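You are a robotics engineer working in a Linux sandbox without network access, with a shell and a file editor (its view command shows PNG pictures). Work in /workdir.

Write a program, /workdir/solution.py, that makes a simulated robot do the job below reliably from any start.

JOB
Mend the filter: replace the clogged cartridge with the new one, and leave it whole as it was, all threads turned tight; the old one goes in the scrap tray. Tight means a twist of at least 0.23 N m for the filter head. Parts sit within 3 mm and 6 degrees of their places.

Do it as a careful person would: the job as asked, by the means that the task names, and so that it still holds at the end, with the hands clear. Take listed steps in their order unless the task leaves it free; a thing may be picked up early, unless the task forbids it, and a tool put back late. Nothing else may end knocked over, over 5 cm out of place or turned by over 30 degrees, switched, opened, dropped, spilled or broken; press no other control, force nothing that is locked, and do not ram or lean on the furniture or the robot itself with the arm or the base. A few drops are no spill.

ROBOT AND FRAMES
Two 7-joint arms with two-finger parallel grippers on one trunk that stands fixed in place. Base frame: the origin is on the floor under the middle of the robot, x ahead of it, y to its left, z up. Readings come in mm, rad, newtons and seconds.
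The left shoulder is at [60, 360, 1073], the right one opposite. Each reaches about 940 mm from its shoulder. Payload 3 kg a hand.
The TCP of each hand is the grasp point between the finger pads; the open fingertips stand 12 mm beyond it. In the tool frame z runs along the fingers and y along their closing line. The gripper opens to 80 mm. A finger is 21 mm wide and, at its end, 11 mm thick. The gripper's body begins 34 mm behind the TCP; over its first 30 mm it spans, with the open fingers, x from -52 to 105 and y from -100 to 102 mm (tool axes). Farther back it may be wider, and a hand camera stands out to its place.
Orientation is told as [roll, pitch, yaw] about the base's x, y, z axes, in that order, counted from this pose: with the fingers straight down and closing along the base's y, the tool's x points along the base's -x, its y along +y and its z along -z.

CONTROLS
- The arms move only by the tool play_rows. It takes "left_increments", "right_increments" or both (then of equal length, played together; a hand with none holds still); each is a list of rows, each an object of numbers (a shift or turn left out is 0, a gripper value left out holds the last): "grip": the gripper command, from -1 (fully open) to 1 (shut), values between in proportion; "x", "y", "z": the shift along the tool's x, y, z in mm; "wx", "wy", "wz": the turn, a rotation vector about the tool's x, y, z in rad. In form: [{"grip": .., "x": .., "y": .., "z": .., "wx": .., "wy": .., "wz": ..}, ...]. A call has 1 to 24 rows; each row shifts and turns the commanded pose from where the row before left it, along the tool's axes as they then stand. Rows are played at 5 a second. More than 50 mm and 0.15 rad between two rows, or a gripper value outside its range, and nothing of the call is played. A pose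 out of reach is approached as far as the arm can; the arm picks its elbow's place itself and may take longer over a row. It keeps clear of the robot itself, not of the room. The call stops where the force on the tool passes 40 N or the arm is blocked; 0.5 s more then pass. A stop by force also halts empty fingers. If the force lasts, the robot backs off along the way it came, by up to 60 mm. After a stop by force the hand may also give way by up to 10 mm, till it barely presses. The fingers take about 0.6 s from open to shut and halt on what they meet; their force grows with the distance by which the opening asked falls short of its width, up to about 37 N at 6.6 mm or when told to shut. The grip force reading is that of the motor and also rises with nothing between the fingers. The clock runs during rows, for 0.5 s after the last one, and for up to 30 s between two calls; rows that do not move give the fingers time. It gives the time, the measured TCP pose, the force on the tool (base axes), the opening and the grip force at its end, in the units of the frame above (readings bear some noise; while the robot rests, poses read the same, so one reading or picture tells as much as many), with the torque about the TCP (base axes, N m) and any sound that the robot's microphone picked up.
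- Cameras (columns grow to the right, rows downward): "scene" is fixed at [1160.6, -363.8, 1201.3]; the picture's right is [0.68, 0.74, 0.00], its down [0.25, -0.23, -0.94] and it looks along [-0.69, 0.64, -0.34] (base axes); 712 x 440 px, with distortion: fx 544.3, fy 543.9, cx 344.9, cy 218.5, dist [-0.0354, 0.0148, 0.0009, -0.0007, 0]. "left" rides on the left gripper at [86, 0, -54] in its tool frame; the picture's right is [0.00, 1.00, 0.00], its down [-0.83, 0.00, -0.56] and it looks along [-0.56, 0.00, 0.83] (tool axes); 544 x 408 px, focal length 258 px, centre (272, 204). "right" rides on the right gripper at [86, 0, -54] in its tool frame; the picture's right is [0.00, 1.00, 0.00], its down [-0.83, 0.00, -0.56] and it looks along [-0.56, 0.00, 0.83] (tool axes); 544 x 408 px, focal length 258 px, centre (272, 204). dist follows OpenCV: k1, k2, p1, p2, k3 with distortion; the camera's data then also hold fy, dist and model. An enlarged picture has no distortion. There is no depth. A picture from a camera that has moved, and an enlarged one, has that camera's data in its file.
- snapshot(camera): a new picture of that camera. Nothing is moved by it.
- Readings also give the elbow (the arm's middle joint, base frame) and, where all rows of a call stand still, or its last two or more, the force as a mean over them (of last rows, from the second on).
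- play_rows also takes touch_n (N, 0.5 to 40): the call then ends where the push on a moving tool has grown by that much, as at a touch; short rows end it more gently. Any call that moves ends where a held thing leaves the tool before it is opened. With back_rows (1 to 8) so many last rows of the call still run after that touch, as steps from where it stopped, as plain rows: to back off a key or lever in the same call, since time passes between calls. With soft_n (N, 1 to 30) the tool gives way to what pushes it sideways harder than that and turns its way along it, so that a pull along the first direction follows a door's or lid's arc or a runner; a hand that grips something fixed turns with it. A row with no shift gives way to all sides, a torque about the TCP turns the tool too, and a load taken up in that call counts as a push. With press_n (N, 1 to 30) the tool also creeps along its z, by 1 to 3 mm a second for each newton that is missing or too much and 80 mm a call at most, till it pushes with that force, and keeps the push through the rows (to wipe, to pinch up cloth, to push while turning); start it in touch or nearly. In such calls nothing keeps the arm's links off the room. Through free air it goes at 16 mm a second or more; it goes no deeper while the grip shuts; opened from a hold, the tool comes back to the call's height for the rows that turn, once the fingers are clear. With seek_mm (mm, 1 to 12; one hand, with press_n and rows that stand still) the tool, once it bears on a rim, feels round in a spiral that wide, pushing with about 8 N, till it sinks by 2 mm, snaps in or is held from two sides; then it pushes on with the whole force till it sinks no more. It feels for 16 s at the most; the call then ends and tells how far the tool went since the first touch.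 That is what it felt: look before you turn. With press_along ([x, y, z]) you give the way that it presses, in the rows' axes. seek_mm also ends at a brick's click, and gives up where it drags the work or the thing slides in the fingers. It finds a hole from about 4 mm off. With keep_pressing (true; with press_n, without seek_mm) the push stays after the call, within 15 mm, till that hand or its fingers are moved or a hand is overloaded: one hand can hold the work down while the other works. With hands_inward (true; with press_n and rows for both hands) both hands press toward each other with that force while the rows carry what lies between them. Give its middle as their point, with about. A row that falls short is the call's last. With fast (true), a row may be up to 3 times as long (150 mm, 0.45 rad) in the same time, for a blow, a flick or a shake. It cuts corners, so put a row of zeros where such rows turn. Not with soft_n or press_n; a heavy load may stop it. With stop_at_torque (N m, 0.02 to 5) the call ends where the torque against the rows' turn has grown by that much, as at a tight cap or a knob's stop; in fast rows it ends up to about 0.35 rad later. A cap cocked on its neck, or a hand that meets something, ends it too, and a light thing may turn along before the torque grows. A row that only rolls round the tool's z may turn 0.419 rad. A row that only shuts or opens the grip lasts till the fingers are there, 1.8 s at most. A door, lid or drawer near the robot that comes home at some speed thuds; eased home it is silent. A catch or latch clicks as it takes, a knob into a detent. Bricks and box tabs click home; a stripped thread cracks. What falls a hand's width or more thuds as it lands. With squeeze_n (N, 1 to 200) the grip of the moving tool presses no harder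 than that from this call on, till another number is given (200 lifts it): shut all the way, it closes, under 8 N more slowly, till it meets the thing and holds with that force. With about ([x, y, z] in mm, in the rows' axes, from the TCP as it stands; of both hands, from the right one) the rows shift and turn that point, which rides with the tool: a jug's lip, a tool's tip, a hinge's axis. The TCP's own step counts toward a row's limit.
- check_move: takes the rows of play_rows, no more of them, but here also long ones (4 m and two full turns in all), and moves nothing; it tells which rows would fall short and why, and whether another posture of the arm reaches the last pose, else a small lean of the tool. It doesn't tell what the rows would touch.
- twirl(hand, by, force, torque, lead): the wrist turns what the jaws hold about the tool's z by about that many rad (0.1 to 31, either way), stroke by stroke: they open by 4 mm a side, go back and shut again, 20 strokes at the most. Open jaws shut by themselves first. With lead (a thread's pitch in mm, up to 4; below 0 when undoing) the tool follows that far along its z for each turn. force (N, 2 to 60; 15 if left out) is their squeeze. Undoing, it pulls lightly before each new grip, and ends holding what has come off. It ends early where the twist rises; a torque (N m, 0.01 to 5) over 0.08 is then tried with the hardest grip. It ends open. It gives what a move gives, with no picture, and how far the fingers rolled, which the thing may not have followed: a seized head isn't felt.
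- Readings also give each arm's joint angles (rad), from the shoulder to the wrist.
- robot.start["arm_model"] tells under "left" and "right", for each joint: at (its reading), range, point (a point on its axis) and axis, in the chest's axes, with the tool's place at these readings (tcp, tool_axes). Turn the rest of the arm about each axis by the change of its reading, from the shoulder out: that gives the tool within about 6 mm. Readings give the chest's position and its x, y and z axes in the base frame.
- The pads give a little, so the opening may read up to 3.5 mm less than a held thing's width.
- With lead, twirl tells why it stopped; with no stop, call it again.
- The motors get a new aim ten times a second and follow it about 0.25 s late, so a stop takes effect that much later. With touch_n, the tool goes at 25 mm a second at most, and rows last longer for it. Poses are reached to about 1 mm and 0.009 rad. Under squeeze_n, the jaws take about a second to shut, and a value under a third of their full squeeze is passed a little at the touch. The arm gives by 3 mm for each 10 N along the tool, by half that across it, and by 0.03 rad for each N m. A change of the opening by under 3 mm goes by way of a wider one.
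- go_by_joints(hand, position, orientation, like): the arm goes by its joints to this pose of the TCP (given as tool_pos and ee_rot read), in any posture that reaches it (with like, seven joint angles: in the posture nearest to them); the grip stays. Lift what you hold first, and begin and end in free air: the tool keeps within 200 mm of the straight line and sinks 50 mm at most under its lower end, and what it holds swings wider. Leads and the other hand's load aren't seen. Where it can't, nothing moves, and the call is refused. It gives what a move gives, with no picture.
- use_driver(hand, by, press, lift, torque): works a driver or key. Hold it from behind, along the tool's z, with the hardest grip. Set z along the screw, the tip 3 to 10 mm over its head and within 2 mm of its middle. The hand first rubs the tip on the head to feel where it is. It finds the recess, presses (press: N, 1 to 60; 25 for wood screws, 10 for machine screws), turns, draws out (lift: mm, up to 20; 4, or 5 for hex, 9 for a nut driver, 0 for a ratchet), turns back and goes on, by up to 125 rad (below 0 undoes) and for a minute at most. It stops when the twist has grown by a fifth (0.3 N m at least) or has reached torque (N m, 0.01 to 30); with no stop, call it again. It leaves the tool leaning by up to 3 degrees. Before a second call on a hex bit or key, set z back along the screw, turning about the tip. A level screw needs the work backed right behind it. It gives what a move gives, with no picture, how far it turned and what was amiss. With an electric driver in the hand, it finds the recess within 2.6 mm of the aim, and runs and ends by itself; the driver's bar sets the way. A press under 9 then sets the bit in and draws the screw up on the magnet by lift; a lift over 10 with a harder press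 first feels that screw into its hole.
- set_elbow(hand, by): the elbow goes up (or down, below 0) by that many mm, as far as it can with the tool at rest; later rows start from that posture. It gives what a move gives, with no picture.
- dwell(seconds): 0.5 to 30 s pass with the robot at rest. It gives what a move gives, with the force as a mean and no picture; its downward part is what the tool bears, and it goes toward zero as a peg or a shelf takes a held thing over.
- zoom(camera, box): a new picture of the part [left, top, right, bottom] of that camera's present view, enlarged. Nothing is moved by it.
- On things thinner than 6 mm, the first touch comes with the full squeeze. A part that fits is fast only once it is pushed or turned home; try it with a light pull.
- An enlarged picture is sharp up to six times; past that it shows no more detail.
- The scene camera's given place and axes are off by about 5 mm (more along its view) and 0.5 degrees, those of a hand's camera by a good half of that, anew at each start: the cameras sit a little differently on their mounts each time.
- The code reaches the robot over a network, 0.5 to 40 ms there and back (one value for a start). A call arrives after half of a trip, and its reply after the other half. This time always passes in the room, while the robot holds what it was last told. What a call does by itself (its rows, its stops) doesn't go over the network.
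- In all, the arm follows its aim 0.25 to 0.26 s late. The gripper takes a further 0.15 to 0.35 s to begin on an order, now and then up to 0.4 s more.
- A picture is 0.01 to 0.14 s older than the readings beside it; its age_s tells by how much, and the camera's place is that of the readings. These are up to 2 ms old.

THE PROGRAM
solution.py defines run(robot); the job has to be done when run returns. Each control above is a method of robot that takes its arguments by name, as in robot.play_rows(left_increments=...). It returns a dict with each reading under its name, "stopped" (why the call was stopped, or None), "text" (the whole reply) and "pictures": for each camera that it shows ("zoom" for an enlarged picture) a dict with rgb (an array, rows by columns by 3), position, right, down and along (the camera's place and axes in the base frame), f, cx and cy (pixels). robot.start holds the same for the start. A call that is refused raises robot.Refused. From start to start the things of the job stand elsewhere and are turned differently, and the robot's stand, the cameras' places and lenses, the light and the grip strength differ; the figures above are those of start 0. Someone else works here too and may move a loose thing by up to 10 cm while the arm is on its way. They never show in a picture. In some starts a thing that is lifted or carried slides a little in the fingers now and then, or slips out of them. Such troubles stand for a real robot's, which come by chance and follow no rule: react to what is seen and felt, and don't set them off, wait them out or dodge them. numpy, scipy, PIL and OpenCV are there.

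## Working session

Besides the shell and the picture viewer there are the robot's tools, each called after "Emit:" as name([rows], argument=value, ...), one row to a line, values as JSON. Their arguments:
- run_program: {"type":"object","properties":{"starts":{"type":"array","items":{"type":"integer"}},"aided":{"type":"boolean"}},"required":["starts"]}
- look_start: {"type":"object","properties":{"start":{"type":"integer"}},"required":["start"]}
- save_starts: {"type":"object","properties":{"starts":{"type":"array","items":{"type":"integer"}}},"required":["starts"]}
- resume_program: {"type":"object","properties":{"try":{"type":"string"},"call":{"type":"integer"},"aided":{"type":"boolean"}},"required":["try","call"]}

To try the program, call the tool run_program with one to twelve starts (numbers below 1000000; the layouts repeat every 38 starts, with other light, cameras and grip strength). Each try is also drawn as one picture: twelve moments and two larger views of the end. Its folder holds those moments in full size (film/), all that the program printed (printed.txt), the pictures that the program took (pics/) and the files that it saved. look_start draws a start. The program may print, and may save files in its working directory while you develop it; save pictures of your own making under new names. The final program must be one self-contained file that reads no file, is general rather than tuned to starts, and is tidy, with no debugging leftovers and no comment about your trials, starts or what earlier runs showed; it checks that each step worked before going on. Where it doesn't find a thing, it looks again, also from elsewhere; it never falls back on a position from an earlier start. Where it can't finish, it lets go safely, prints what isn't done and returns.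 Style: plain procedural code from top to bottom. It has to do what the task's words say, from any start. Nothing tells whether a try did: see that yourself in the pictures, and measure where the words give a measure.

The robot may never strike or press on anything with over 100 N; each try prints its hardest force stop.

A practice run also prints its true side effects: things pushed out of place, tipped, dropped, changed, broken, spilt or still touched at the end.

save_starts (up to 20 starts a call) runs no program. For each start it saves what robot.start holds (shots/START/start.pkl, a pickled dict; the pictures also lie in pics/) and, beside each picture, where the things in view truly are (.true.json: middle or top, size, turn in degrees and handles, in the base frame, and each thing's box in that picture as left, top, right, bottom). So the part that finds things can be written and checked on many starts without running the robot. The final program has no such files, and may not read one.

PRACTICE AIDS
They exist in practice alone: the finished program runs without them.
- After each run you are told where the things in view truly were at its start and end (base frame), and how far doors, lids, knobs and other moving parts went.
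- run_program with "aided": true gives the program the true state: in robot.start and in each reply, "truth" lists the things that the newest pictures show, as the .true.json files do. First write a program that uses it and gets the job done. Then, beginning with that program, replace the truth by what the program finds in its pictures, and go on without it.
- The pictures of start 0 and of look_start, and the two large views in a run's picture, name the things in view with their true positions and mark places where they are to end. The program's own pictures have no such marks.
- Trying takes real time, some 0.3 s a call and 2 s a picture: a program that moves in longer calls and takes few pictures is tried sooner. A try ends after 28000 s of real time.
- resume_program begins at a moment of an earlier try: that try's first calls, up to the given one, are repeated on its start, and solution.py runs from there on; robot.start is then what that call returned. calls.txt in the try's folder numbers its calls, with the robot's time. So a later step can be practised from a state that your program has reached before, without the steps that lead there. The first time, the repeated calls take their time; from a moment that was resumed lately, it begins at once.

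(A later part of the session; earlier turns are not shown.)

```bash
cd /workdir && cat src/head.py src/parts.py src/vis.py
```

```text
"""Replace the clogged cartridge of a shower filter.

The filter is carried to the counter's edge, where one hand can hold the bowl from the front while
the other turns the head from above. Lengths are in mm and angles in rad, in the base frame.
"""
from itertools import product

import cv2
import numpy as np
from scipy.ndimage import binary_erosion, map_coordinates, maximum_filter1d
from scipy.optimize import least_squares
from scipy.spatial.distance import cdist
from scipy.spatial.transform import Rotation


class Trouble(Exception):
    """A step did not go as it should."""


class Lost(Trouble):
    """A part is nowhere to be seen."""


# ---------------------------------------------------------------- geometry

UP = np.array([0.0, 0.0, 1.0])
FINGERS_DOWN = np.diag([-1.0, 1.0, -1.0])


def wrap(angle, period=2 * np.pi):
    return (angle + period / 2) % period - period / 2


def turn(vector):
    return Rotation.from_rotvec(vector).as_matrix()


def at(place, z):
    return np.array([place[0], place[1], z], float)


def level(angle):
    return np.array([np.cos(angle), np.sin(angle), 0.0])


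def azimuth(vector):
    return np.arctan2(vector[1], vector[0])


def apart(a, b):
    return np.linalg.norm((a - b)[..., :2], axis=-1)


def tilt(R):
    return np.arccos(np.clip(R[2, 2], -1, 1))


def upright(yaw):
    return turn(yaw * UP)


def lying(yaw, roll=0.0, tipped=np.pi / 2):
    """Axes tipped over toward yaw, with x level but for the roll."""
    return upright(yaw) @ turn([0, tipped, 0]) @ upright(np.pi / 2 + roll)


def righted(R, left):
    """Tipped axes raised by the shortest way until this much tilt is left."""
    return turn((left - tilt(R)) * level(azimuth(R[:, 2]) + np.pi / 2)) @ R


def attitude(yaw, lean=0.0):
    """The tool pointing down, leaning toward yaw, with its camera on the side away from yaw."""
    return upright(yaw) @ turn([0, -lean, 0]) @ FINGERS_DOWN


def heading(R):
    return np.arctan2(-R[0, 1], R[1, 1])


def rings(steps, count=40):
    """Points round the z axis for each (z, radius)."""
    return np.array([radius * level(a) + z * UP for z, radius in steps for a in np.arange(count) * 2 * np.pi / count])


def block(x, y, z, step):
    axes = [np.linspace(low, high, int(np.ceil((high - low) / step)) + 1) for low, high in (x, y, z)]
    return np.stack(np.meshgrid(*axes), -1).reshape(-1, 3)


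# ---------------------------------------------------------------- the parts

# A part's pose is its middle and its axes: z up when it stands, x along the pipe or the tray.
# The middle of the head, and of the whole filter, is that of the cross pipe.
TITLES = {"filter": "filter", "head": "filter head", "bowl": "bowl", "old": "clogged cartridge",
          "new": "new cartridge", "tray": "scrap tray"}
STANDS = {"filter": 121, "head": 56, "bowl": 39, "old": 50, "new": 50, "tray": 12.5}
BOWL_FLOOR = 5
TRAY_FLOOR = 4
THREAD_PITCH = 3
THREAD_DEPTH = 8
TIGHT = 0.4

# The room that a part takes, as balls (x, y, z, radius).
CARTRIDGE = [(0, 0, z, 21) for z in (-29, 0, 29)]
HEAD = [(0, 0, -27, 29), (-22, 0, 0, 12), (0, 0, 0, 12), (22, 0, 0, 12)]
TRAY = ([(x, y, 8.5, 4) for x in np.linspace(-67, 67, 12) for y in np.linspace(-47, 47, 9) if abs(x) > 66 or abs(y) > 46]
        + [(x, 0, -48, 40) for x in (-25, 25)])
BALLS = {"filter": HEAD + [(0, 0, -60, 28), (0, 0, -93, 28)], "head": HEAD,
         "bowl": [(0, 0, -11, 28), (0, 0, 11, 28)], "old": CARTRIDGE, "new": CARTRIDGE, "tray": TRAY}

# How the parts look: a hue, a convex shape with a stretch (axis, from, to) that lacks the hue,
# and the middles of the patches of that hue with their radius.
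BRASS, OLIVE, GREEN = (36, 51), (47, 66), (125, 165)
LOOKS = {
    "pipe": dict(hue=BRASS, shape=rings([(-34, 10.5), (34, 10.5)])[:, ::-1], bare=(0, -25, 25),
                 patches=[(-29, 0, 0), (29, 0, 0)], radius=9),
    "pipe end": dict(hue=BRASS, shape=rings([(26, 10.5), (34, 10.5)])[:, ::-1], bare=(0, 0, 0),
                     patches=[(32, 0, 0)], radius=11),
    "bowl": dict(hue=(190, 210), shape=rings([(-39, 25), (-35, 27.5), (25, 27.7), (39, 25.7)]), bare=(2, -8, 22),
                 patches=[(0, 0, -25), (0, 0, 30)], radius=27),
    "new": dict(hue=GREEN, shape=rings([(-50, 21), (50, 21)]), bare=(2, -44, 44),
                patches=[(0, 0, -47), (0, 0, 47)], radius=18),
    "old": dict(hue=(21, 66), shape=rings([(-50, 20.8), (50, 20.8)]), bare=(2, 0, 0),
                patches=[(0, 0, -30), (0, 0, 0), (0, 0, 30)], radius=24),
    "new cap": dict(hue=GREEN, shape=rings([(43, 21), (50, 21)]), bare=(2, 0, 0), patches=[(0, 0, 47)], radius=20),
    "old cap": dict(hue=OLIVE, shape=rings([(44, 20.8), (50, 20.8)]), bare=(2, 0, 0), patches=[(0, 0, 47)], radius=20),
    "tray": dict(hue=(-5, 20), bare=(2, 0, 0), patches=[(-22, 0, 0), (22, 0, 0)], radius=42,
                 shape=np.vstack([rings([(-12, 6), (12.5, 8)]) + [x, y, 0] for x in (-62, 62) for y in (-42, 42)])),
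}

# The ways a part may rest: its look, its height over what it stands on, its attitudes, how far the
# height and the tilt may differ from these, and the share of the outline that makes it certain.
HALF_TURN = np.arange(12) * np.pi / 12
ANY_YAW = [upright(yaw) for yaw in HALF_TURN]
ON_ITS_SIDE = [lying(yaw) for yaw in HALF_TURN]
EITHER_WAY = [lying(yaw + flip) for yaw in HALF_TURN for flip in (0, np.pi)]
ROLLED = [lying(yaw, roll) for yaw in HALF_TURN for roll in (0, -0.55, 0.55)]
ON_A_PIPE_END = ("pipe end", 34, [lying(0, np.pi / 2)], 1, 0.02, 0.7)
RESTS = {
    "filter": [("pipe", 121, ANY_YAW, 0.1, 0.005, 0.58), ("pipe", 29, ROLLED, 2, 0.15, 0.55), ON_A_PIPE_END],
    "head": [("pipe", 56, ANY_YAW, 0.1, 0.005, 0.58), ("pipe", 129, ANY_YAW, 2, 0.02, 0.58),
             ("pipe", 12, [lying(yaw, 0, 2.29) for yaw in HALF_TURN], 1, 0.02, 0.55), ON_A_PIPE_END],
    "bowl": [("bowl", 39, [upright(0)], 0.1, 0.002, 0.42), ("bowl", 28, EITHER_WAY, 2, 0.1, 0.55)],
    "old": [("old cap", 50, [upright(0)], 0.1, 0.002, 0.68), ("old", 21, ON_ITS_SIDE, 0.2, 0.01, 0.65),
            ("old", 29, ON_ITS_SIDE, 4, 0.15, 0.73)],
    "new": [("new cap", 50, [upright(0)], 0.1, 0.002, 0.68), ("new", 21, ON_ITS_SIDE, 0.2, 0.01, 0.55),
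            ("new", 29, ON_ITS_SIDE, 4, 0.15, 0.63)],
    "tray": [("tray", 12.5, ANY_YAW, 0.1, 0.002, 0.55)],
}

# How a fallen part is taken: the places along its axis, the opening to come with and its width there.
FALLEN = {"filter": ((-62, -35, -85), 80, 56), "head": ((-38, -30), 80, 58), "bowl": ((20, 0, -20), 80, 55),
          "old": ((0, 20, 39), 56, 41.5), "new": ((0, 20, 39), 56, 41.5)}


# ---------------------------------------------------------------- seeing

def prepare(picture, name):
    """A picture with its colours balanced against the pale counter."""
    rgb = cv2.GaussianBlur(picture["rgb"].astype(np.float32), (0, 0), 0.6)
    focal, centre = picture["f"], np.array([picture["cx"], picture["cy"]])
    if "dist" in picture:
        lens = np.array([[focal, 0, centre[0]], [0, focal, centre[1]], [0, 0, 1]])
        rgb = cv2.undistort(rgb, lens, np.array(picture["dist"], float))
    darkest = rgb.min(2)
    pale = (darkest >= np.percentile(darkest, 60)) & (rgb.max(2) < 252)
    white = np.median(rgb[pale], 0) if pale.any() else np.float32(255)
    return dict(name=name, hsv=cv2.cvtColor(rgb / white, cv2.COLOR_RGB2HSV), focal=focal, centre=centre - 0.5,
                place=np.array(picture["position"], float),
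                axes=np.column_stack([picture[k] for k in ("right", "down", "along")]))


def project(view, points, mount):
    """Pixels of the points, and pixels to the mm there. mount corrects the camera's place and axes."""
    local = ((points - view["place"]) @ view["axes"] - mount[:3]) @ turn(mount[3:])
    scale = view["focal"] / np.maximum(local[..., 2], 1)
    return view["centre"] + local[..., :2] * scale[..., None], scale


def in_frame(view, pixels):
    return ((pixels > 1) & (pixels < np.array(view["hsv"].shape[1::-1]) - 2)).all(-1)


def colour_mask(view, look):
    hue, saturation, value = cv2.split(view["hsv"])
    low, high = LOOKS[look]["hue"]
    mask = ((hue - low) % 360 < high - low) & (saturation > 0.33) & (value > 0.08)
    return mask.astype(np.float32)


def patchiness(view, sums, points, radius, mount):
    """How much more of the colour lies at each point than around it."""
    pixels, scale = project(view, points, mount)
    limit = np.array(sums.shape[::-1]) - 1

    def box(half):
        half = np.maximum(half * scale, 1)[:, None]
        (x0, y0), (x1, y1) = (np.clip(np.rint(pixels + 0.5 + s * half), 0, limit).astype(int).T for s in (-1, 1))
        return sums[y1, x1] - sums[y0, x1] - sums[y1, x0] + sums[y0, x0], (x1 - x0) * (y1 - y0) + 1.0

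    (core, core_area), (near, near_area), (far, far_area) = (box(k * radius) for k in (0.7, 1.1, 1.7))
    return np.maximum(core / core_area - (far - near) / (far_area - near_area + 1), 0) * in_frame(view, pixels)


def guesses(st, views, look, heights, attitudes, middle, span):
    """The likeliest few poses within span of middle, each with its score."""
    radius = LOOKS[look]["radius"]
    grid = block(*[(m - span, m + span) for m in middle[:2]], (0, 0), radius / 2.5)
    sums = [cv2.integral(colour_mask(view, look)) for view in views]
    found = []
    for z in heights:
        for R in attitudes:
            score = sum(np.sqrt(patchiness(view, s, grid + z * UP + R @ patch, radius, st["mount"][view["name"]]))
                        for view, s in zip(views, sums) for patch in LOOKS[look]["patches"])
            for _ in range(3):
                best = score.argmax()
                found.append((score[best] / len(LOOKS[look]["patches"]), grid[best] + z * UP, R))
                score[apart(grid, grid[best]) < 3 * radius] = 0
    return sorted((guess for guess in found if guess[0] > 0.2), key=lambda guess: -guess[0])[:6]


def trace(view, mask, look, p, R, mount, reach):
    """Points of the shape's outline, each with the nearest edge of the colour across the outline."""
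    shape = LOOKS[look]["shape"]
    pixels, _ = project(view, p + shape @ R.T, mount)
    first = cv2.convexHull(pixels.astype(np.float32), returnPoints=False)[:, 0]
    second = np.roll(first, -1)
    sides = pixels[second] - pixels[first]
    ends = np.cumsum(np.r_[0, np.linalg.norm(sides, axis=1)])
    index, share = np.divmod(np.interp((np.arange(160) + 0.5) * ends[-1] / 160, ends, np.arange(len(ends))), 1)
    index = index.astype(int)
    points = shape[first[index]] * (1 - share[:, None]) + shape[second[index]] * share[:, None]
    outward = sides[index][:, ::-1] * [1, -1] / np.diff(ends)[index, None]
    axis, low, high = LOOKS[look]["bare"]
    coloured = (points[:, axis] <= low) | (points[:, axis] >= high)
    points, outward = points[coloured], outward[coloured]
    pixels, scale = project(view, p + points @ R.T, mount)
    offsets = np.linspace(-1, 1, 33) * np.maximum(reach * scale, 2.0)[:, None]
    probes = pixels[:, None] + offsets[..., None] * outward[:, None]
    inside = map_coordinates(mask, [probes[..., 1], probes[..., 0]], order=1, mode="nearest") - 0.5
    falls = (inside[:, :-1] > 0) & (inside[:, 1:] <= 0)
    rows, nearest = np.arange(len(points)), np.where(falls, abs(offsets[:, :-1]), np.inf).argmin(1)
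    seen = falls[rows, nearest] & in_frame(view, pixels)
    before, after = inside[rows, nearest], inside[rows, nearest + 1]
    part = (before / np.maximum(before - after, 1e-6))[:, None]
    edges = probes[rows, nearest] * (1 - part) + probes[rows, nearest + 1] * part
    return points[seen], outward[seen], edges[seen], seen.mean() if len(seen) else 0.0


def fit(st, views, look, p, R, slack, calibrate=False):
    """Lay the shape's outline on the pictures. slack says how far the pose may be off (mm and rad).

    Returns the pose and the share of the outline that was found. With calibrate, the views are all
    from one camera, whose mount is corrected along with the pose.
    """
    masks = [cv2.GaussianBlur(colour_mask(view, look), (0, 0), 0.8) for view in views]
    slack = np.r_[slack, [2.5, 2.5, 5, 0.006, 0.006, 0.006] if calibrate else []]
    x = np.zeros(len(slack))

    def unpack(x):
        change = x * slack
        mounts = [change[6:] if calibrate else st["mount"][view["name"]] for view in views]
        return p + change[:3], turn(change[3:6]) @ R, mounts

    def misfit(x, traces, reach):
        q, Q, mounts = unpack(x)
        terms = [x]
        for view, mount, (points, outward, edges, _) in zip(views, mounts, traces):
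            pixels, scale = project(view, q + points @ Q.T, mount)
            error = ((pixels - edges) * outward).sum(1) / np.maximum(scale, 1)
            terms.append(np.arctan(error * 3 / reach) * reach / 3)
        return np.concatenate(terms)

    for reach in np.geomspace(6 + LOOKS[look]["radius"] / 2, 1.2, 7):
        q, Q, mounts = unpack(x)
        traces = [trace(view, mask, look, q, Q, mount, reach) for view, mask, mount in zip(views, masks, mounts)]
        x = least_squares(misfit, x, args=(traces, reach), max_nfev=6).x
    q, Q, mounts = unpack(x)
    if calibrate:
        st["mount"][views[0]["name"]] = mounts[0]
    return q, Q, np.mean([t[3] for t in traces])
```

```bash
cd /workdir && cat src/motion.py src/find.py
```

```text
# ---------------------------------------------------------------- moving

SIDE = {"left": 1, "right": -1}
OTHER = {"left": "right", "right": "left"}
REACH = 706
WRIST_RANGE = 2.5
TRAVEL_HEIGHT = 195
STILL = [{}] * 2

# Postures, as joint angles of either arm: at rest, holding from the front and turning from above.
ELBOW_UP = [0, -0.7, 0, 2.55, 0, 1.3, 0]
ELBOW_IN = [1.5, 0.2, -0.45, 2.72, -2.03, 1.23, -3.31]
ELBOW_OUT = [-0.15, 0.5, 0.85, 1.9, -0.45, 1.05, -0.5]


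def pose(st, hand):
    angles = Rotation.from_euler("xyz", st["now"][hand + "_ee_rot"])
    return np.array(st["now"][hand + "_tool_pos"], float), angles.as_matrix() @ FINGERS_DOWN


def shoulder(st, hand):
    start = st["robot"].start
    return np.add(start["arm_model"][hand]["point"][0], start["chest position"])


def easy_yaw(st, hand, p):
    """The yaw at p that leaves the last joint in the middle of its range."""
    return azimuth(p - shoulder(st, hand)) - 0.78 * SIDE[hand]


def wrist_turn(st, hand, p, R):
    return wrap(heading(R) - easy_yaw(st, hand, p))


def stretch(st, hand, p, R):
    """How far the arm must reach from its shoulder to its wrist."""
    line = p - 207 * R[:, 2] - shoulder(st, hand)
    along = line @ R[:, 2]
    return np.hypot(along, np.linalg.norm(line - along * R[:, 2]) - 88)


def path(st, hand, start, corners, R, step, angle=0.14):
    """Poses from start by the corners, turning to R the way that the wrist allows."""
    corners = np.array([start[0], *corners])
    lengths = np.cumsum(np.r_[0, np.linalg.norm(np.diff(corners, axis=0), axis=1) + 1e-6])
    swing = (wrap(easy_yaw(st, hand, corners[-1]) - easy_yaw(st, hand, corners[0]))
             + wrist_turn(st, hand, corners[-1], R) - wrist_turn(st, hand, *start))
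    rest = Rotation.from_matrix(start[1].T @ upright(-swing) @ R).as_rotvec()
    count = int(max(lengths[-1] / step, (abs(swing) + np.linalg.norm(rest)) / angle)) + 1
    return [(np.array([np.interp(share * lengths[-1], lengths, axis) for axis in corners.T]),
             upright(share * swing) @ start[1] @ turn(share * rest)) for share in np.linspace(0, 1, count + 1)]


def rows_along(poses):
    steps = [(*R.T @ (q - p), *Rotation.from_matrix(R.T @ Q).as_rotvec()) for (p, R), (q, Q) in zip(poses, poses[1:])]
    return [dict(zip(("x", "y", "z", "wx", "wy", "wz"), map(float, step))) for step in steps]


def in_hand(st):
    """The poses of the parts that are held."""
    p, R = pose(st, st["out"])
    return {name: (p + R @ q, R @ Q) for name, (q, Q) in st["held"].items()}


def play(st, hand, rows, **options):
    """Play the rows. True if the touch or the twist that the options ask for ended them."""
    for first in range(0, len(rows), 24):
        st["now"] = st["robot"].play_rows(**{hand + "_increments": rows[first:first + 24]}, **options)
        if st["held"]:
            st["things"].update(in_hand(st))
            if st["now"][st["out"] + "_opening"] < st["width"] - 8 or "left the tool" in (st["now"]["stopped"] or ""):
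                st["held"] = {}
                raise Trouble("a part slipped out of the fingers")
        if st["now"]["stopped"] and not options:
            raise Trouble(st["now"]["stopped"])
        if st["now"]["stopped"]:
            return True
    return False


def move(st, hand, p, R, step=40, **options):
    return play(st, hand, rows_along(path(st, hand, pose(st, hand), [p], R, step)) + STILL, **options)


def settle(st, hand, p, R, step=15):
    """Move until the tool is right at the pose."""
    for _ in range(4):
        move(st, hand, p, R, step)
        if np.linalg.norm(pose(st, hand)[0] - p) < 0.7:
            return
    if np.linalg.norm(pose(st, hand)[0] - p) > 3:
        raise Trouble("the hand doesn't get where it should be")


def rise(st, hand, by, step=15):
    p, R = pose(st, hand)
    move(st, hand, p + by * UP, R, step)


def jaws(st, hand, opening):
    play(st, hand, [{"grip": float(np.clip(1 - opening / 40, -1, 1))}])


def fly(st, hand, p, R):
    """Take the empty hand to this pose, high over everything."""
    here, axes = pose(st, hand)
    high = st["counter"] + TRAVEL_HEIGHT
    if here[2] < high - 15:
        move(st, hand, at(here, high), axes)
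    move(st, hand, at(p, max(high, p[2])), R)
    if p[2] < high - 1 and move(st, hand, p, R, 5, touch_n=8):
        raise Trouble("the hand met something on its way down")


def swing_to(st, hand, p, R, posture):
    """Take the empty hand to this pose by the joints, in the posture nearest to the one given."""
    angles = Rotation.from_matrix(R @ FINGERS_DOWN).as_euler("xyz")
    st["now"] = st["robot"].go_by_joints(hand=hand, position=list(map(float, p)), orientation=angles.tolist(), like=posture)


def park(st):
    """Bring both hands clear of the counter."""
    if st["out"]:
        fly(st, st["out"], np.array([400, 360 * SIDE[st["out"]], st["counter"] + 340]), attitude(0))
        st["out"] = None
    if st["holder"]:
        swing_to(st, st["holder"], [400, 360 * SIDE[st["holder"]], st["counter"] + 340], attitude(0), ELBOW_UP)
        st["holder"] = None


def use(st, hand):
    """Leave the counter to this hand alone."""
    if st["holder"] or st["out"] != hand:
        park(st)
    st["out"] = hand


# ---------------------------------------------------------------- finding things

def picture(st, camera):
    return prepare(st["robot"].snapshot(camera=camera)["pictures"][camera], camera)


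def look_from(st, hand, p, height, swing):
    """A picture from above p, or from as near there as the arm reaches."""
    p, R = at(p, st["counter"] + height), attitude(easy_yaw(st, hand, p) + swing * SIDE[hand])
    while stretch(st, hand, p, R) > REACH - 8:
        p -= 5 * level(azimuth(p - shoulder(st, hand)))
    use(st, hand)
    fly(st, hand, p, R)
    return picture(st, hand)


def sample(st, view, image, points):
    """The image's values where the view shows these points; not a number outside it."""
    pixels, _ = project(view, points, st["mount"][view["name"]])
    return map_coordinates(image, pixels.T[::-1], order=1, cval=np.nan)


def nearest_hand(st, p, hands):
    return min(hands, key=lambda hand: apart(p, shoulder(st, hand)))


def floor_under(st, name, p):
    """The height of what a part at p stands on."""
    things = st["things"]
    if name in ("old", "new") and "bowl" in things and apart(p, things["bowl"][0]) < 15:
        return st["counter"] + BOWL_FLOOR
    in_tray = name != "tray" and (abs((p - things["tray"][0]) @ things["tray"][1])[:2] < [60, 40]).all()
    return st["counter"] + TRAY_FLOOR * in_tray


def body_side(st, views, name, p, R, tipped):
    """The axes of a fallen part with this pipe: its body lies where the counter's plain top isn't seen."""
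    body = rings([(z, radius) for z in range(-22, -STANDS[name], -6) for radius in (9, 18, 26)], 16)
    marks = [np.minimum(np.hypot(*np.gradient(view["hsv"][..., 2])) * 25, 1) + colour_mask(view, "bowl") * (name == "filter")
             for view in views]
    options = [R @ turn([angle, 0, 0]) for angle in np.arange(0, 2 * np.pi, 0.03)]
    return max(options, key=lambda Q: -10 * abs(tilt(Q) - tipped) + sum(
        np.nan_to_num(sample(st, view, mark, p + body @ Q.T)).mean() for view, mark in zip(views, marks)))


def sighting(st, views, name, span):
    """The part's pose where it was last seen, or else within span of there; None if it isn't seen.

    That a part rests in another way than it did is believed only from two views.
    """
    last_p, last_R = st["things"][name]
    found = [(0, None, None, None)]

    def consider(rest, p, R, trust):
        look, height, attitudes, slack, lean, certain = rest
        p, R, share = fit(st, views, look, at(p, floor_under(st, name, p) + height), R, [10, 10, slack, lean, lean, 0.2])
        among_clutter = not trust and st["bare"] is not None and apart(st["bare"], p).min() > 45
        found.append((share + trust - certain - 0.17 * among_clutter, p, R, tilt(attitudes[0])))

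    same = min(RESTS[name], key=lambda rest: abs(st["counter"] + rest[1] - last_p[2])
               + 50 * abs(tilt(rest[2][0]) - tilt(last_R)) + 30 * abs(abs(rest[2][0][2, 0]) - abs(last_R[2, 0])))
    consider(same, last_p, upright(azimuth(last_R[:, 0])) if tilt(same[2][0]) < 0.1 else last_R, 0.15)
    if span and found[-1][0] < 0.15:
        for rest in RESTS[name] if len(views) > 1 else [same]:
            for _, p, R in guesses(st, views, rest[0], [st["counter"] + rest[1]], rest[2], last_p, span):
                consider(rest, p, R, 0)
    _, p, R, tipped = max(found, key=lambda entry: entry[0])
    if p is None:
        return None
    if name in ("filter", "head") and tipped > 1:
        return p, body_side(st, views, name, p, R, tipped)
    spin = azimuth((R.T @ last_R)[:, 0])
    return p, R @ upright(spin if name in ("bowl", "old", "new") else np.pi * round(spin / np.pi))


def locate(st, views, name, span=130):
    """Bring the part's pose up to date from these views. True if it was found."""
    found = sighting(st, views, name, span)
    if found:
        st["things"][name] = found
    return bool(found)


def in_sight(st):
    """The parts that are neither held nor hidden under the head."""
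    hidden = ["bowl", *contents(st, "bowl")] if capped(st) else []
    return [name for name in st["things"] if name not in hidden and name not in st["held"]]


def notice_moves(st, views, names):
    """Check that these parts are still where they were, and follow any that has been moved."""
    for name in names:
        if not any(sighting(st, [view], name, 0) for view in views):
            for view in views:
                found = sighting(st, [view], name, 130)
                if found and apart(found[0], st["things"][name][0]) > 15:
                    st["things"][name] = found
                    break


def find(st, name):
    """Look at the part from above; if it isn't there, look from other sides and all along the counter."""
    last = st["things"][name][0]
    places = [(last, 215, 160), (last, 290, 300)] + [(np.array([st["edge"] + 70, y, 0]), 330, 600) for y in (0, -300, 300)]
    for number, (place, height, span) in enumerate(places):
        hand, views = nearest_hand(st, place, st["calibrated"]), []
        for swing in (0.78, -0.8) if number % 2 == 0 else (-1.6, 2.0):
            views.append(look_from(st, hand, place, height, swing))
            if locate(st, views, name, span * (len(views) - 1)):
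                return views
    raise Lost(f"the {TITLES[name]} is nowhere to be seen")


def first_sight(st):
    """Roughly where the counter's top and the three things are."""
    views = [prepare(shot, camera) for camera, shot in st["robot"].start["pictures"].items()]
    for y in (250, 50, -150, None):
        middle, span = np.array([750, 0, 0]), 500
        trays = guesses(st, views, "tray", np.arange(600, 1000, 15), ANY_YAW[::3], middle, span)
        counter = trays[0][1][2] - STANDS["tray"] if trays else 0
        bowls = guesses(st, views, "bowl", counter + np.arange(9, 70, 10), [upright(0)], middle, span)
        news = guesses(st, views, "new", counter + np.arange(20, 81, 10), [upright(0)], middle, span)
        if trays and bowls and news:
            st["counter"] = np.median([counter, bowls[0][1][2] - STANDS["bowl"], news[0][1][2] - STANDS["new"]])
            for name, found in (("tray", trays), ("filter", bowls), ("new", news)):
                st["things"][name] = at(found[0][1], st["counter"] + STANDS[name]), found[0][2]
            return
        if y is not None:
            hand = "left" if y > 100 else "right"
            move(st, hand, np.array([480, y + 150 * SIDE[hand], 1200]), attitude(0))
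            views += [picture(st, hand), picture(st, "scene")]
    raise Trouble("the filter, the new cartridge and the scrap tray can't all be seen")


def feel_counter(st, hand):
    """Touch the top of the filter's pipe with shut fingers, to learn the counter's height."""
    p = st["things"]["filter"][0] + 24 * UP
    yaw = azimuth(p - shoulder(st, hand))
    lean = next((lean for lean in np.arange(0, 0.8, 0.1) if stretch(st, hand, p, attitude(yaw, lean)) < REACH), 0.8)
    fly(st, hand, p + 50 * UP, attitude(yaw, lean))
    jaws(st, hand, 0)
    touched = move(st, hand, p - 20 * UP, attitude(yaw, lean), 2, touch_n=4)
    top = pose(st, hand)[0][2] - 12 - 5 * lean
    rise(st, hand, 50)
    jaws(st, hand, 80)
    if not touched:
        raise Trouble("the filter isn't felt where it was seen")
    st["counter"] = top - 12 - STANDS["filter"]


def calibrate(st, hand):
    """Look at the filter's pipe from three sides, to learn how this hand's camera sits."""
    for _ in range(5):
        st["mount"][hand] = np.zeros(6)
        middle = st["things"]["filter"][0]
        views = [look_from(st, hand, middle, TRAVEL_HEIGHT, swing) for swing in (2.1, 0, -2.1)]
        found = guesses(st, views, "pipe", middle[2] + np.arange(-30, 31, 6), ANY_YAW, middle, 140)
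        if not found:
            break
        p, R, share = fit(st, views, "pipe", *found[0][1:], [10, 10, 10, 0.005, 0.005, 0.2], calibrate=True)
        yaw = azimuth(st["things"]["filter"][1][:, 0])
        st["things"]["filter"] = p, upright(yaw + wrap(azimuth(R[:, 0]) - yaw, np.pi))
        if share < 0.58 or apart(p, middle) > 40:
            continue
        if not st["calibrated"]:
            st["counter"] = p[2] - STANDS["filter"]
            feel_counter(st, hand)
        p, R, share = fit(st, views, "pipe", at(p, st["counter"] + STANDS["filter"]), st["things"]["filter"][1],
                          [10, 10, 0.2, 0.005, 0.005, 0.2], calibrate=True)
        if share > 0.58:
            st["things"]["filter"] = p, R
            st["calibrated"].append(hand)
            return views
    raise Trouble("the filter's head can't be made out")


def front_edge(st, view, p):
    """Where the pale counter begins, seen from above it near p."""
    xs = np.arange(p[0] - 330, p[0] + 40)
    points = np.array([(x, p[1] + y, st["counter"]) for y in range(-120, 121, 15) for x in xs])
    value = sample(st, view, view["hsv"][..., 2], points).reshape(-1, len(xs))
    sharp, broad = (np.median(np.nan_to_num(np.roll(value, -k, 1) - np.roll(value, k, 1))[:, 12:-12], 0) for k in (2, 12))
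    if (sharp + broad).max() < 0.3:
        raise Trouble("the counter's edge can't be made out")
    return xs[12:-12][(sharp + broad).argmax()]


def side_end(st, hand):
    """Where the counter ends on this hand's side, if that is within reach."""
    view, side = prepare(st["robot"].start["pictures"][hand], hand), SIDE[hand]
    ys = side * np.arange(max(side * p[1] for p, _ in st["things"].values()), 640, 2)
    points = np.array([(st["edge"] + x, y, st["counter"]) for x in range(15, 250, 10) for y in ys])
    value = sample(st, view, view["hsv"][..., 2], points).reshape(-1, len(ys))
    low, middle = np.percentile(np.nan_to_num(value[:, :-6] - value[:, 6:]), [30, 50], axis=0)
    return next(iter(ys[6:][(low > 0.08) & (middle > 0.15)]), ys[-1])


def bare_places(st, views):
    """Places on the counter with nothing round them but parts of the job."""
    xs, ys = st["edge"] + np.arange(10, 450, 10), np.arange(-600, 601, 10)
    cells = np.array([(x, y, st["counter"]) for x in xs for y in ys])
    colours = [[sample(st, view, view["hsv"][..., k], cells) for k in (1, 2)] for view in views]
    bare = np.any([(saturation < 0.2) & (value > 0.55) for saturation, value in colours], 0)
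    bare = (bare | (clearance(cells, obstacles(st, [])[1:]) < 25)) & (inland(st, cells) > 0)
    return cells[binary_erosion(bare.reshape(len(xs), -1), np.ones((7, 7)), border_value=1).ravel()]


def survey(st):
    """Learn the counter and where everything stands on it."""
    if not st["calibrated"]:
        first_sight(st)
        for hand in SIDE:
            st["out"] = hand
            park(st)
        st["views"] = calibrate(st, nearest_hand(st, st["things"]["filter"][0], SIDE))
    hand, place = st["calibrated"][0], st["things"]["filter"][0] - [25, 0, 0]
    for _ in range(2):
        st["views"].append(look_from(st, hand, place, 280, -0.8))
        st["edge"] = front_edge(st, st["views"][-1], place)
        place = np.array([st["edge"] + 50, np.clip(place[1], -80, 80), 0])
    st["views"] += find(st, "new") + find(st, "tray")
    park(st)
    scene = picture(st, "scene")
    fit(st, [scene], "tray", *st["things"]["tray"], np.full(6, 1e-3), calibrate=True)
    st["ends"] = side_end(st, "right"), side_end(st, "left")
    st["bare"] = bare_places(st, st["views"] + [scene])
```

```bash
cd /workdir && cat src/plan.py
```

```text
# ---------------------------------------------------------------- planning

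def hand_balls(opening):
    """The fingers with their sweep, the gripper, its camera and the wrist as points in the tool's frame."""
    half = opening / 2
    tips = block((-10.5, 10.5), (half - 11, half + 11), (-7, 12), 11)
    boxes = [((-10.5, 10.5), (half, half + 26), (-34, -12)),
             ((-30, 30), (0, 104), (-36, -36)), ((-33, 33), (0, 104), (-85, -50)), ((-52, -30), (0, 16), (-80, -46)),
             ((30, 80), (0, 0), (-95, -66)), ((-52, 52), (0, 95), (-130, -102)), ((-55, 55), (0, 50), (-260, -160))]
    camera = [93, 0, -64] + block((-13, 13), (0, 14), (-13, 13), 14) @ turn([0, 0.6, 0])
    points = np.vstack([tips, camera] + [block(*box, 26) for box in boxes])
    return np.pad(np.vstack([points, points[points[:, 1] > 0] * [1, -1, 1]]), ((0, 0), (0, 1)))


HAND = {opening: hand_balls(opening) for opening in (40, 56, 62, 80)}
PALM = HAND[80][HAND[80][:, 2] < -34]
HOLD = attitude(0, np.pi / 2 - 0.14)
BEHIND = np.array([66.0, 0, 0])
EVERY_YAW = np.arange(16) * np.pi / 8
LEANS = (0, 0.25, 0.5, 0.65, 0.79, 0.94, -0.25, -0.5, -0.79, -0.94)


def placed(balls, p, R):
    balls = np.asarray(balls, float)
    return np.c_[p + balls[:, :3] @ R.T, balls[:, 3]]


def obstacles(st, skip):
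    """The counter, as one huge ball, and all parts but these."""
    counter = [[st["edge"] + 1e6, 0, st["counter"] - 1e6, 1e6]]
    return np.vstack([counter] + [placed(BALLS[name], *st["things"][name]) for name in st["things"] if name not in skip])


def gaps(moving, fixed):
    """How far each moving ball is beside each fixed one, and how far above it."""
    radii = moving[:, 3:] + fixed[:, 3]
    return cdist(moving[:, :2], fixed[:, :2]) - radii, moving[:, 2:3] - fixed[:, 2] - radii


def room(moving, fixed):
    return np.maximum(*gaps(moving, fixed)).min()


def clearance(places, fixed):
    return (cdist(places[:, :2], fixed[:, :2]) - fixed[:, 3]).min(1)


def inland(st, places):
    """How far these places are from where the counter ends, in front or at a side."""
    return np.min([places[..., 0] - st["edge"], places[..., 1] - st["ends"][0], st["ends"][1] - places[..., 1]], 0)


def standing(st, name):
    return tilt(st["things"][name][1]) < 0.35


def contents(st, name):
    """The cartridges that stand in this part."""
    things = st["things"]
    return [other for other in ("old", "new") if name == "bowl" and name in things and other in things
            and standing(st, other) and apart(things[other][0], things["bowl"][0]) < 12]


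def capped(st):
    """Whether the head sits on the bowl, not screwed tight."""
    return "head" in st["things"] and "head" not in st["held"] and st["things"]["head"][0][2] > st["counter"] + 110


def binned(st):
    if "old" not in st["things"]:
        return False
    (p, R), cartridge = st["things"]["tray"], placed(CARTRIDGE, *st["things"]["old"])
    return (abs((cartridge[:, :3] - p) @ R) < [52, 32, 80]).all()


def strain(st, hand, p, R, opening, fixed):
    """What speaks against this pose of the tool; infinite where it can't be taken."""
    lean = np.pi - tilt(R)
    if lean > 1.5 or abs(R[2, 1]) > 0.3:
        return np.inf
    wrist, outward = wrist_turn(st, hand, p, R), R[:, 2] @ level(azimuth(p - shoulder(st, hand)))
    if abs(wrist) > (WRIST_RANGE if lean < 0.95 else 2) or outward > apart(p, shoulder(st, hand)) / 1000:
        return np.inf
    low_wrist = p - 207 * R[:, 2]
    if lean > 0.95 and inland(st, low_wrist) > 50 and apart(st["bare"], low_wrist).min() > 10:
        return np.inf
    far = max(stretch(st, hand, p + z * UP, R) for z in (0, 70))
    gap = room(placed(HAND[opening], p, R), fixed) if far < REACH else 0
    if gap < 3:
        return np.inf
    return (3 * max(0, 16 - gap) + 25 * lean + 10 * (1 - outward) + 0.3 * max(0, far - 675)
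            + 2 * abs(wrist - 0.78 * SIDE[hand]) + 15 * max(0, abs(wrist) - 2))


def clears_palm(name, q, Q):
    """Whether the gripper's body stays off the part, with the tool at this pose in the part's frame."""
    palm, balls = placed(PALM, q, Q), np.array(BALLS[name])
    return (np.maximum(cdist(palm[:, :2], balls[:, :2]), abs(palm[:, 2:3] - balls[:, 2])) > balls[:, 3] + 2).all()


def ways_to_take(name, R):
    """The ways to take a part with these axes.

    Each is a cost, the tool's place from the part's middle, its axes, the opening to come with and the width held.
    """
    if tilt(R) > 0.35:
        places, opening, width = FALLEN[name]
        holds = [(3 * k, z * R[:, 2] + 4 * UP, opening, width) for k, z in enumerate(places)]
        if name == "head" and abs(R[2, 0]) < 0.12:
            holds.append((0, 4 * R[:, 2] + 5 * UP, 80, 68))
        if name == "head" and abs(R[2, 0]) > 0.9:
            holds.append((0, 9 * R[:, 2], 40, 24))
        ways = [(cost, q, attitude(yaw, lean), opening, width) for cost, q, opening, width in holds
                for yaw in azimuth(R[:, 2]) + np.array([0, np.pi]) for lean in LEANS]
        return [way for way in ways if clears_palm(name, R.T @ way[1], R.T @ way[2])]
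    if name in ("filter", "head"):
        yaws = azimuth(R[:, 0]) + np.arange(4) * np.pi / 2
        holds = [(0, 2.3, yaw, 40, 24) for yaw in yaws[::2]] + [(25, 2, yaw, 80, 68) for yaw in yaws[1::2]]
    else:
        holds = [(0, 36, yaw, 80, 53) if name == "bowl" else (0, 39, yaw, 62, 41.5) for yaw in EVERY_YAW]
    return [(cost, z * UP, attitude(yaw, lean), opening, width)
            for cost, z, yaw, opening, width in holds for lean in (LEANS[:1] if name == "bowl" else LEANS)]


def best_goal(st, hand, tool, part, opening, goals, fixed):
    """The cheapest goal for a part that the tool holds so: its cost and the tool's pose there."""
    best = np.inf, None, None
    for cost, p, R in goals:
        if cost < best[0]:
            spin = R @ part[1].T
            q, Q = p + spin @ (tool[0] - part[0]), spin @ tool[1]
            cost += strain(st, hand, q, Q, opening, fixed) + 0.02 * apart(q, tool[0]) + 3 * abs(3 - np.trace(spin)) ** 0.5
            best = min(best, (cost, q, Q), key=lambda option: option[0])
    return best


def reachable(st, hand, poses):
    """Ask the arm whether it can come down to each of these poses in turn."""
    course, high = [pose(st, hand)], st["counter"] + 150
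    for p, R in poses:
        course += path(st, hand, course[-1], [at(p, max(high, p[2]))], R, 1000, 1.0)[1:] + [(p, R)]
    return "every row is in reach" in st["robot"].check_move(**{hand + "_increments": rows_along(course)})["text"]


def choose_way(st, name, goals, base):
    """The hand and the way to take the part that suit both where it is and one of the goals; or None."""
    p, R = st["things"][name]
    load = [name, *contents(st, name)]
    ends = [R, R @ turn([np.pi, 0, 0])] if name in ("old", "new") and not standing(st, name) else [R]
    here = obstacles(st, load + (["bowl"] if name in contents(st, "bowl") else []))
    there = obstacles(st, load + base)
    options = []
    for hand, R in product(st["calibrated"] if standing(st, name) else SIDE, ends):
        for cost, q, Q, opening, width in ways_to_take(name, R):
            tool = p + q, Q
            cost += strain(st, hand, *tool, opening, here) + 5 * (hand != st["out"])
            cost += 80 * sum(apart(place, tool[0]) < 25 and np.trace(axes.T @ Q) > 2.96 for place, axes in st["balked"])
            if cost < np.inf:
                more, *end = best_goal(st, hand, tool, (p, R), opening, goals, there)
                options.append((cost + more, hand, R, (q, Q, opening, width), [tool, end]))
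    for cost, hand, R, way, poses in sorted(options, key=lambda option: option[0])[:8]:
        if cost < np.inf:
            use(st, hand)
            if reachable(st, hand, poses):
                st["things"][name] = p, R
                return way
    return None


def route(st, p, R):
    """Poses that carry the held part low over the counter, round or over the rest, to above this pose.

    Near the edge, a part that is high up moves straight in or out, so that it could only fall inward.
    """
    hand, start = st["out"], pose(st, st["out"])
    moving = np.vstack([HAND[st["opening"]]] + [placed(BALLS[name], *st["held"][name]) for name in st["held"]])
    fixed = obstacles(st, st["held"])
    margin = 25 if set(st["held"]) <= {"old", "new"} else 15
    detours = st["bare"][(inland(st, st["bare"]) > 45) & (st["bare"][:, 0] < st["edge"] + 260)][::17]
    detours = detours[apart(detours, start[0]) + apart(detours, p) < apart(start[0], p) + 220]
    ways = [[]] + [[detour] for detour in detours]
    courses = [[([*way, p], R)] for way in ways]
    if "bowl" in st["things"] and apart(st["things"]["bowl"][0], start[0]) < 20:
        courses += [[([start[0] + BEHIND], start[1]), ([*way, p], R)] for way in ways]
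    elif "bowl" in st["things"] and apart(st["things"]["bowl"][0], p) < 20:
        courses += [[([*way, p + BEHIND], R), ([p], R)] for way in ways]
    options = []
    for course in courses:
        poses = [(at(start[0], p[2]), start[1])]
        for corners, Q in course:
            poses += path(st, hand, poses[-1], [at(corner, p[2]) for corner in corners], Q, 14)[1:]
        places = np.array([q for q, _ in poses])
        unknown = cdist(places[:, :2], st["bare"][:, :2]).min(1) > 25
        lifts, lowest = [], []
        for (q, Q), doubt in zip(poses, unknown):
            beside, above = gaps(placed(moving, q, Q), fixed)
            lowest.append(15 - above[:, 0].min())
            above[:, 0] += margin - 17 - 50 * doubt
            lifts.append((margin - above[beside < 14]).max())
        lifts = maximum_filter1d(lifts, 3)
        poses = [(q + lift * UP, Q) for (q, Q), lift in zip(poses, lifts)]
        along_edge = abs(np.gradient(places[:, 1])) / 7 * (places[:, 0] < st["edge"] + 110)
        cost = np.sum(10 + (lifts - lowest) * (1 + along_edge) + np.maximum(0, 60 - inland(st, places)))
        cost += 0.5 * apart(places[1:], places[:-1]).sum()
        options.append((cost + sum(5 * max(0, stretch(st, hand, *tool) - REACH) for tool in poses), poses))
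    return min(options, key=lambda option: option[0])[1]


def turners(st, p):
    """The hands that can turn the head at p while the other holds the bowl, each with a cost."""
    if not 39 < p[0] - st["edge"] < 55:
        return []
    fixed = obstacles(st, ["filter", "head", "bowl", *contents(st, "bowl")])[1:]
    gap = min(room(placed(HAND[80], at(p, st["counter"] + 44), HOLD), fixed),
              room(placed(BALLS["filter"], at(p, st["counter"] + STANDS["filter"]), upright(0)), fixed))
    far = {hand: stretch(st, hand, at(p, st["counter"] + 180), attitude(0)) for hand in SIDE}
    behind = room(placed(HEAD, at(p + BEHIND, st["counter"] + STANDS["head"]), upright(0)), fixed)
    cost = 3 * max(0, 30 - gap) + 0.5 * max(0, 20 - behind) + 2 * max(0, max(far.values()) - 680)
    cost += 0.4 * max(0, 150 - inland(st, p + 2 * BEHIND))
    return sorted((cost + 0.15 * abs(p[1] - 40 * SIDE[hand]), hand)
                  for hand in SIDE if gap > 4 and far[hand] < REACH + 4 and -205 < p[1] * SIDE[hand] < 105)


# Goals for a part are lists of a cost, a place and axes.

def at_the_edge(st, name):
    places = [np.array([st["edge"] + 47, y, st["counter"] + STANDS[name]]) for y in range(-190, 191, 10)]
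    places = [(turners(st, p)[0][0] + 0.1 * apart(p, st["things"][name][0]), p) for p in places
              if turners(st, p) and apart(st["bare"], p).min() < 10]
    yaw = azimuth(st["things"][name][1][:, 0])
    return [(cost, p, upright(yaw + more)) for cost, p in sorted(places, key=lambda place: place[0])[:8]
            for more in EVERY_YAW[::2]]


def open_places(st, name):
    """A few bare places near the part, clear of the other things and of their ways, each with a cost."""
    things, load = st["things"], [name, *contents(st, name)]
    spots = st["bare"][(inland(st, st["bare"]) > 55) & (st["bare"][:, 0] < st["edge"] + 240)]
    fixed = obstacles(st, load)[1:]
    gap = clearance(spots, fixed)
    cost = 0.15 * apart(spots, things[name][0]) + np.maximum(0, (60 if standing(st, name) else 130) - gap)
    cost += 0.3 * np.maximum(0, 90 - inland(st, spots))
    hands = [st["out"]] if st["held"] else SIDE
    far = np.min([[stretch(st, hand, spot + 90 * UP, attitude(0)) for spot in spots] for hand in hands], 0)
    cost += 0.5 * np.maximum(0, far - 670) + 2 * np.maximum(0, far - REACH)
    for other in things:
        if other not in load:
            cost += np.maximum(0, (105 if standing(st, other) else 200) - apart(spots, things[other][0]))
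    if name == "head":
        behind = things["bowl"][0] + BEHIND
        ways = np.vstack([np.linspace(behind, things[end][0], 30) for end in ("tray", "new", "bowl")])
        cost += 0.6 * np.maximum(0, 66 - cdist(spots[:, :2], ways[:, :2]).min(1))
        cost += 0.5 * sum(np.maximum(0, 32 - clearance(between, fixed)) for between in np.linspace(behind, spots, 8))
    cost[gap < 40] = np.inf
    places = []
    while cost.min() < np.inf and len(places) < (8 if standing(st, name) else 32):
        places.append((cost.min(), spots[cost.argmin()]))
        cost[apart(spots, places[-1][1]) < 55] = np.inf
    return places


def out_of_the_way(st, name):
    """Standing on an open place. A fallen head may be let go a little tilted, to settle by itself."""
    R = st["things"]["bowl" if name == "head" else name][1]
    rests = [(4 * abs(wrap(yaw)) * (name == "head"), STANDS[name], upright(azimuth(R[:, 0]) + yaw)) for yaw in EVERY_YAW]
    if name == "head" and not standing(st, name):
        rests += [(80 * left, 62, upright(yaw) @ righted(st["things"][name][1], left))
                  for left in (0.3, 0.45) for yaw in EVERY_YAW]
    return [(cost + more, spot + height * UP, axes) for cost, spot in open_places(st, name) for more, height, axes in rests]


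def laid_ready(st, name):
    """Lying on an open place with its foot away from the robot, so that a hand can stand it up from there."""
    R = st["things"][name][1]
    axes = upright(-azimuth(-R[:, 2])) @ (R if name == "head" else righted(R, np.pi / 2))
    height = max(radius - z for *_, z, radius in placed(BALLS[name], 0, axes))
    return [(cost, spot + height * UP, upright(azimuth(spot - shoulder(st, nearest_hand(st, spot, SIDE))) + yaw) @ axes)
            for cost, spot in open_places(st, name) for yaw in (0, -0.4, 0.4, -0.8, 0.8)]


def in_the_tray(st, name):
    (p, R), floor = st["things"]["tray"], st["counter"] + TRAY_FLOOR
    if standing(st, name):
        return [(abs(x) / 3, at(p + x * R[:, 0], floor + STANDS[name]), upright(yaw)) for x in (0, -30, 30) for yaw in EVERY_YAW]
    axes = righted(st["things"][name][1], np.pi / 2)
    return [(0, at(p, floor + 21), upright(azimuth(R[:, 0]) - azimuth(axes[:, 2]) + flip) @ axes @ turn([end, 0, 0]))
            for flip, end in product((0, np.pi), repeat=2)]


def in_the_bowl(st, name):
    return [(0, at(st["things"]["bowl"][0], st["counter"] + BOWL_FLOOR + STANDS[name]), upright(yaw)) for yaw in EVERY_YAW]


def on_the_bowl(st, name):
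    p, R = st["things"]["bowl"]
    return [(0, at(p, st["counter"] + STANDS["filter"] + THREAD_DEPTH), upright(azimuth(R[:, 0]) - 0.03))]


def back_home(st, name):
    """Where the filter stood, or the nearest place to that with room for it."""
    p, R = st["home"]
    fixed = obstacles(st, [name])[1:]
    places = [p] + sorted(st["bare"][inland(st, st["bare"]) > 40], key=lambda place: apart(place, p))
    return [(0, next(at(q, p[2]) for q in places if room(placed(BALLS[name], at(q, p[2]), R), fixed) > 2), R)]
```

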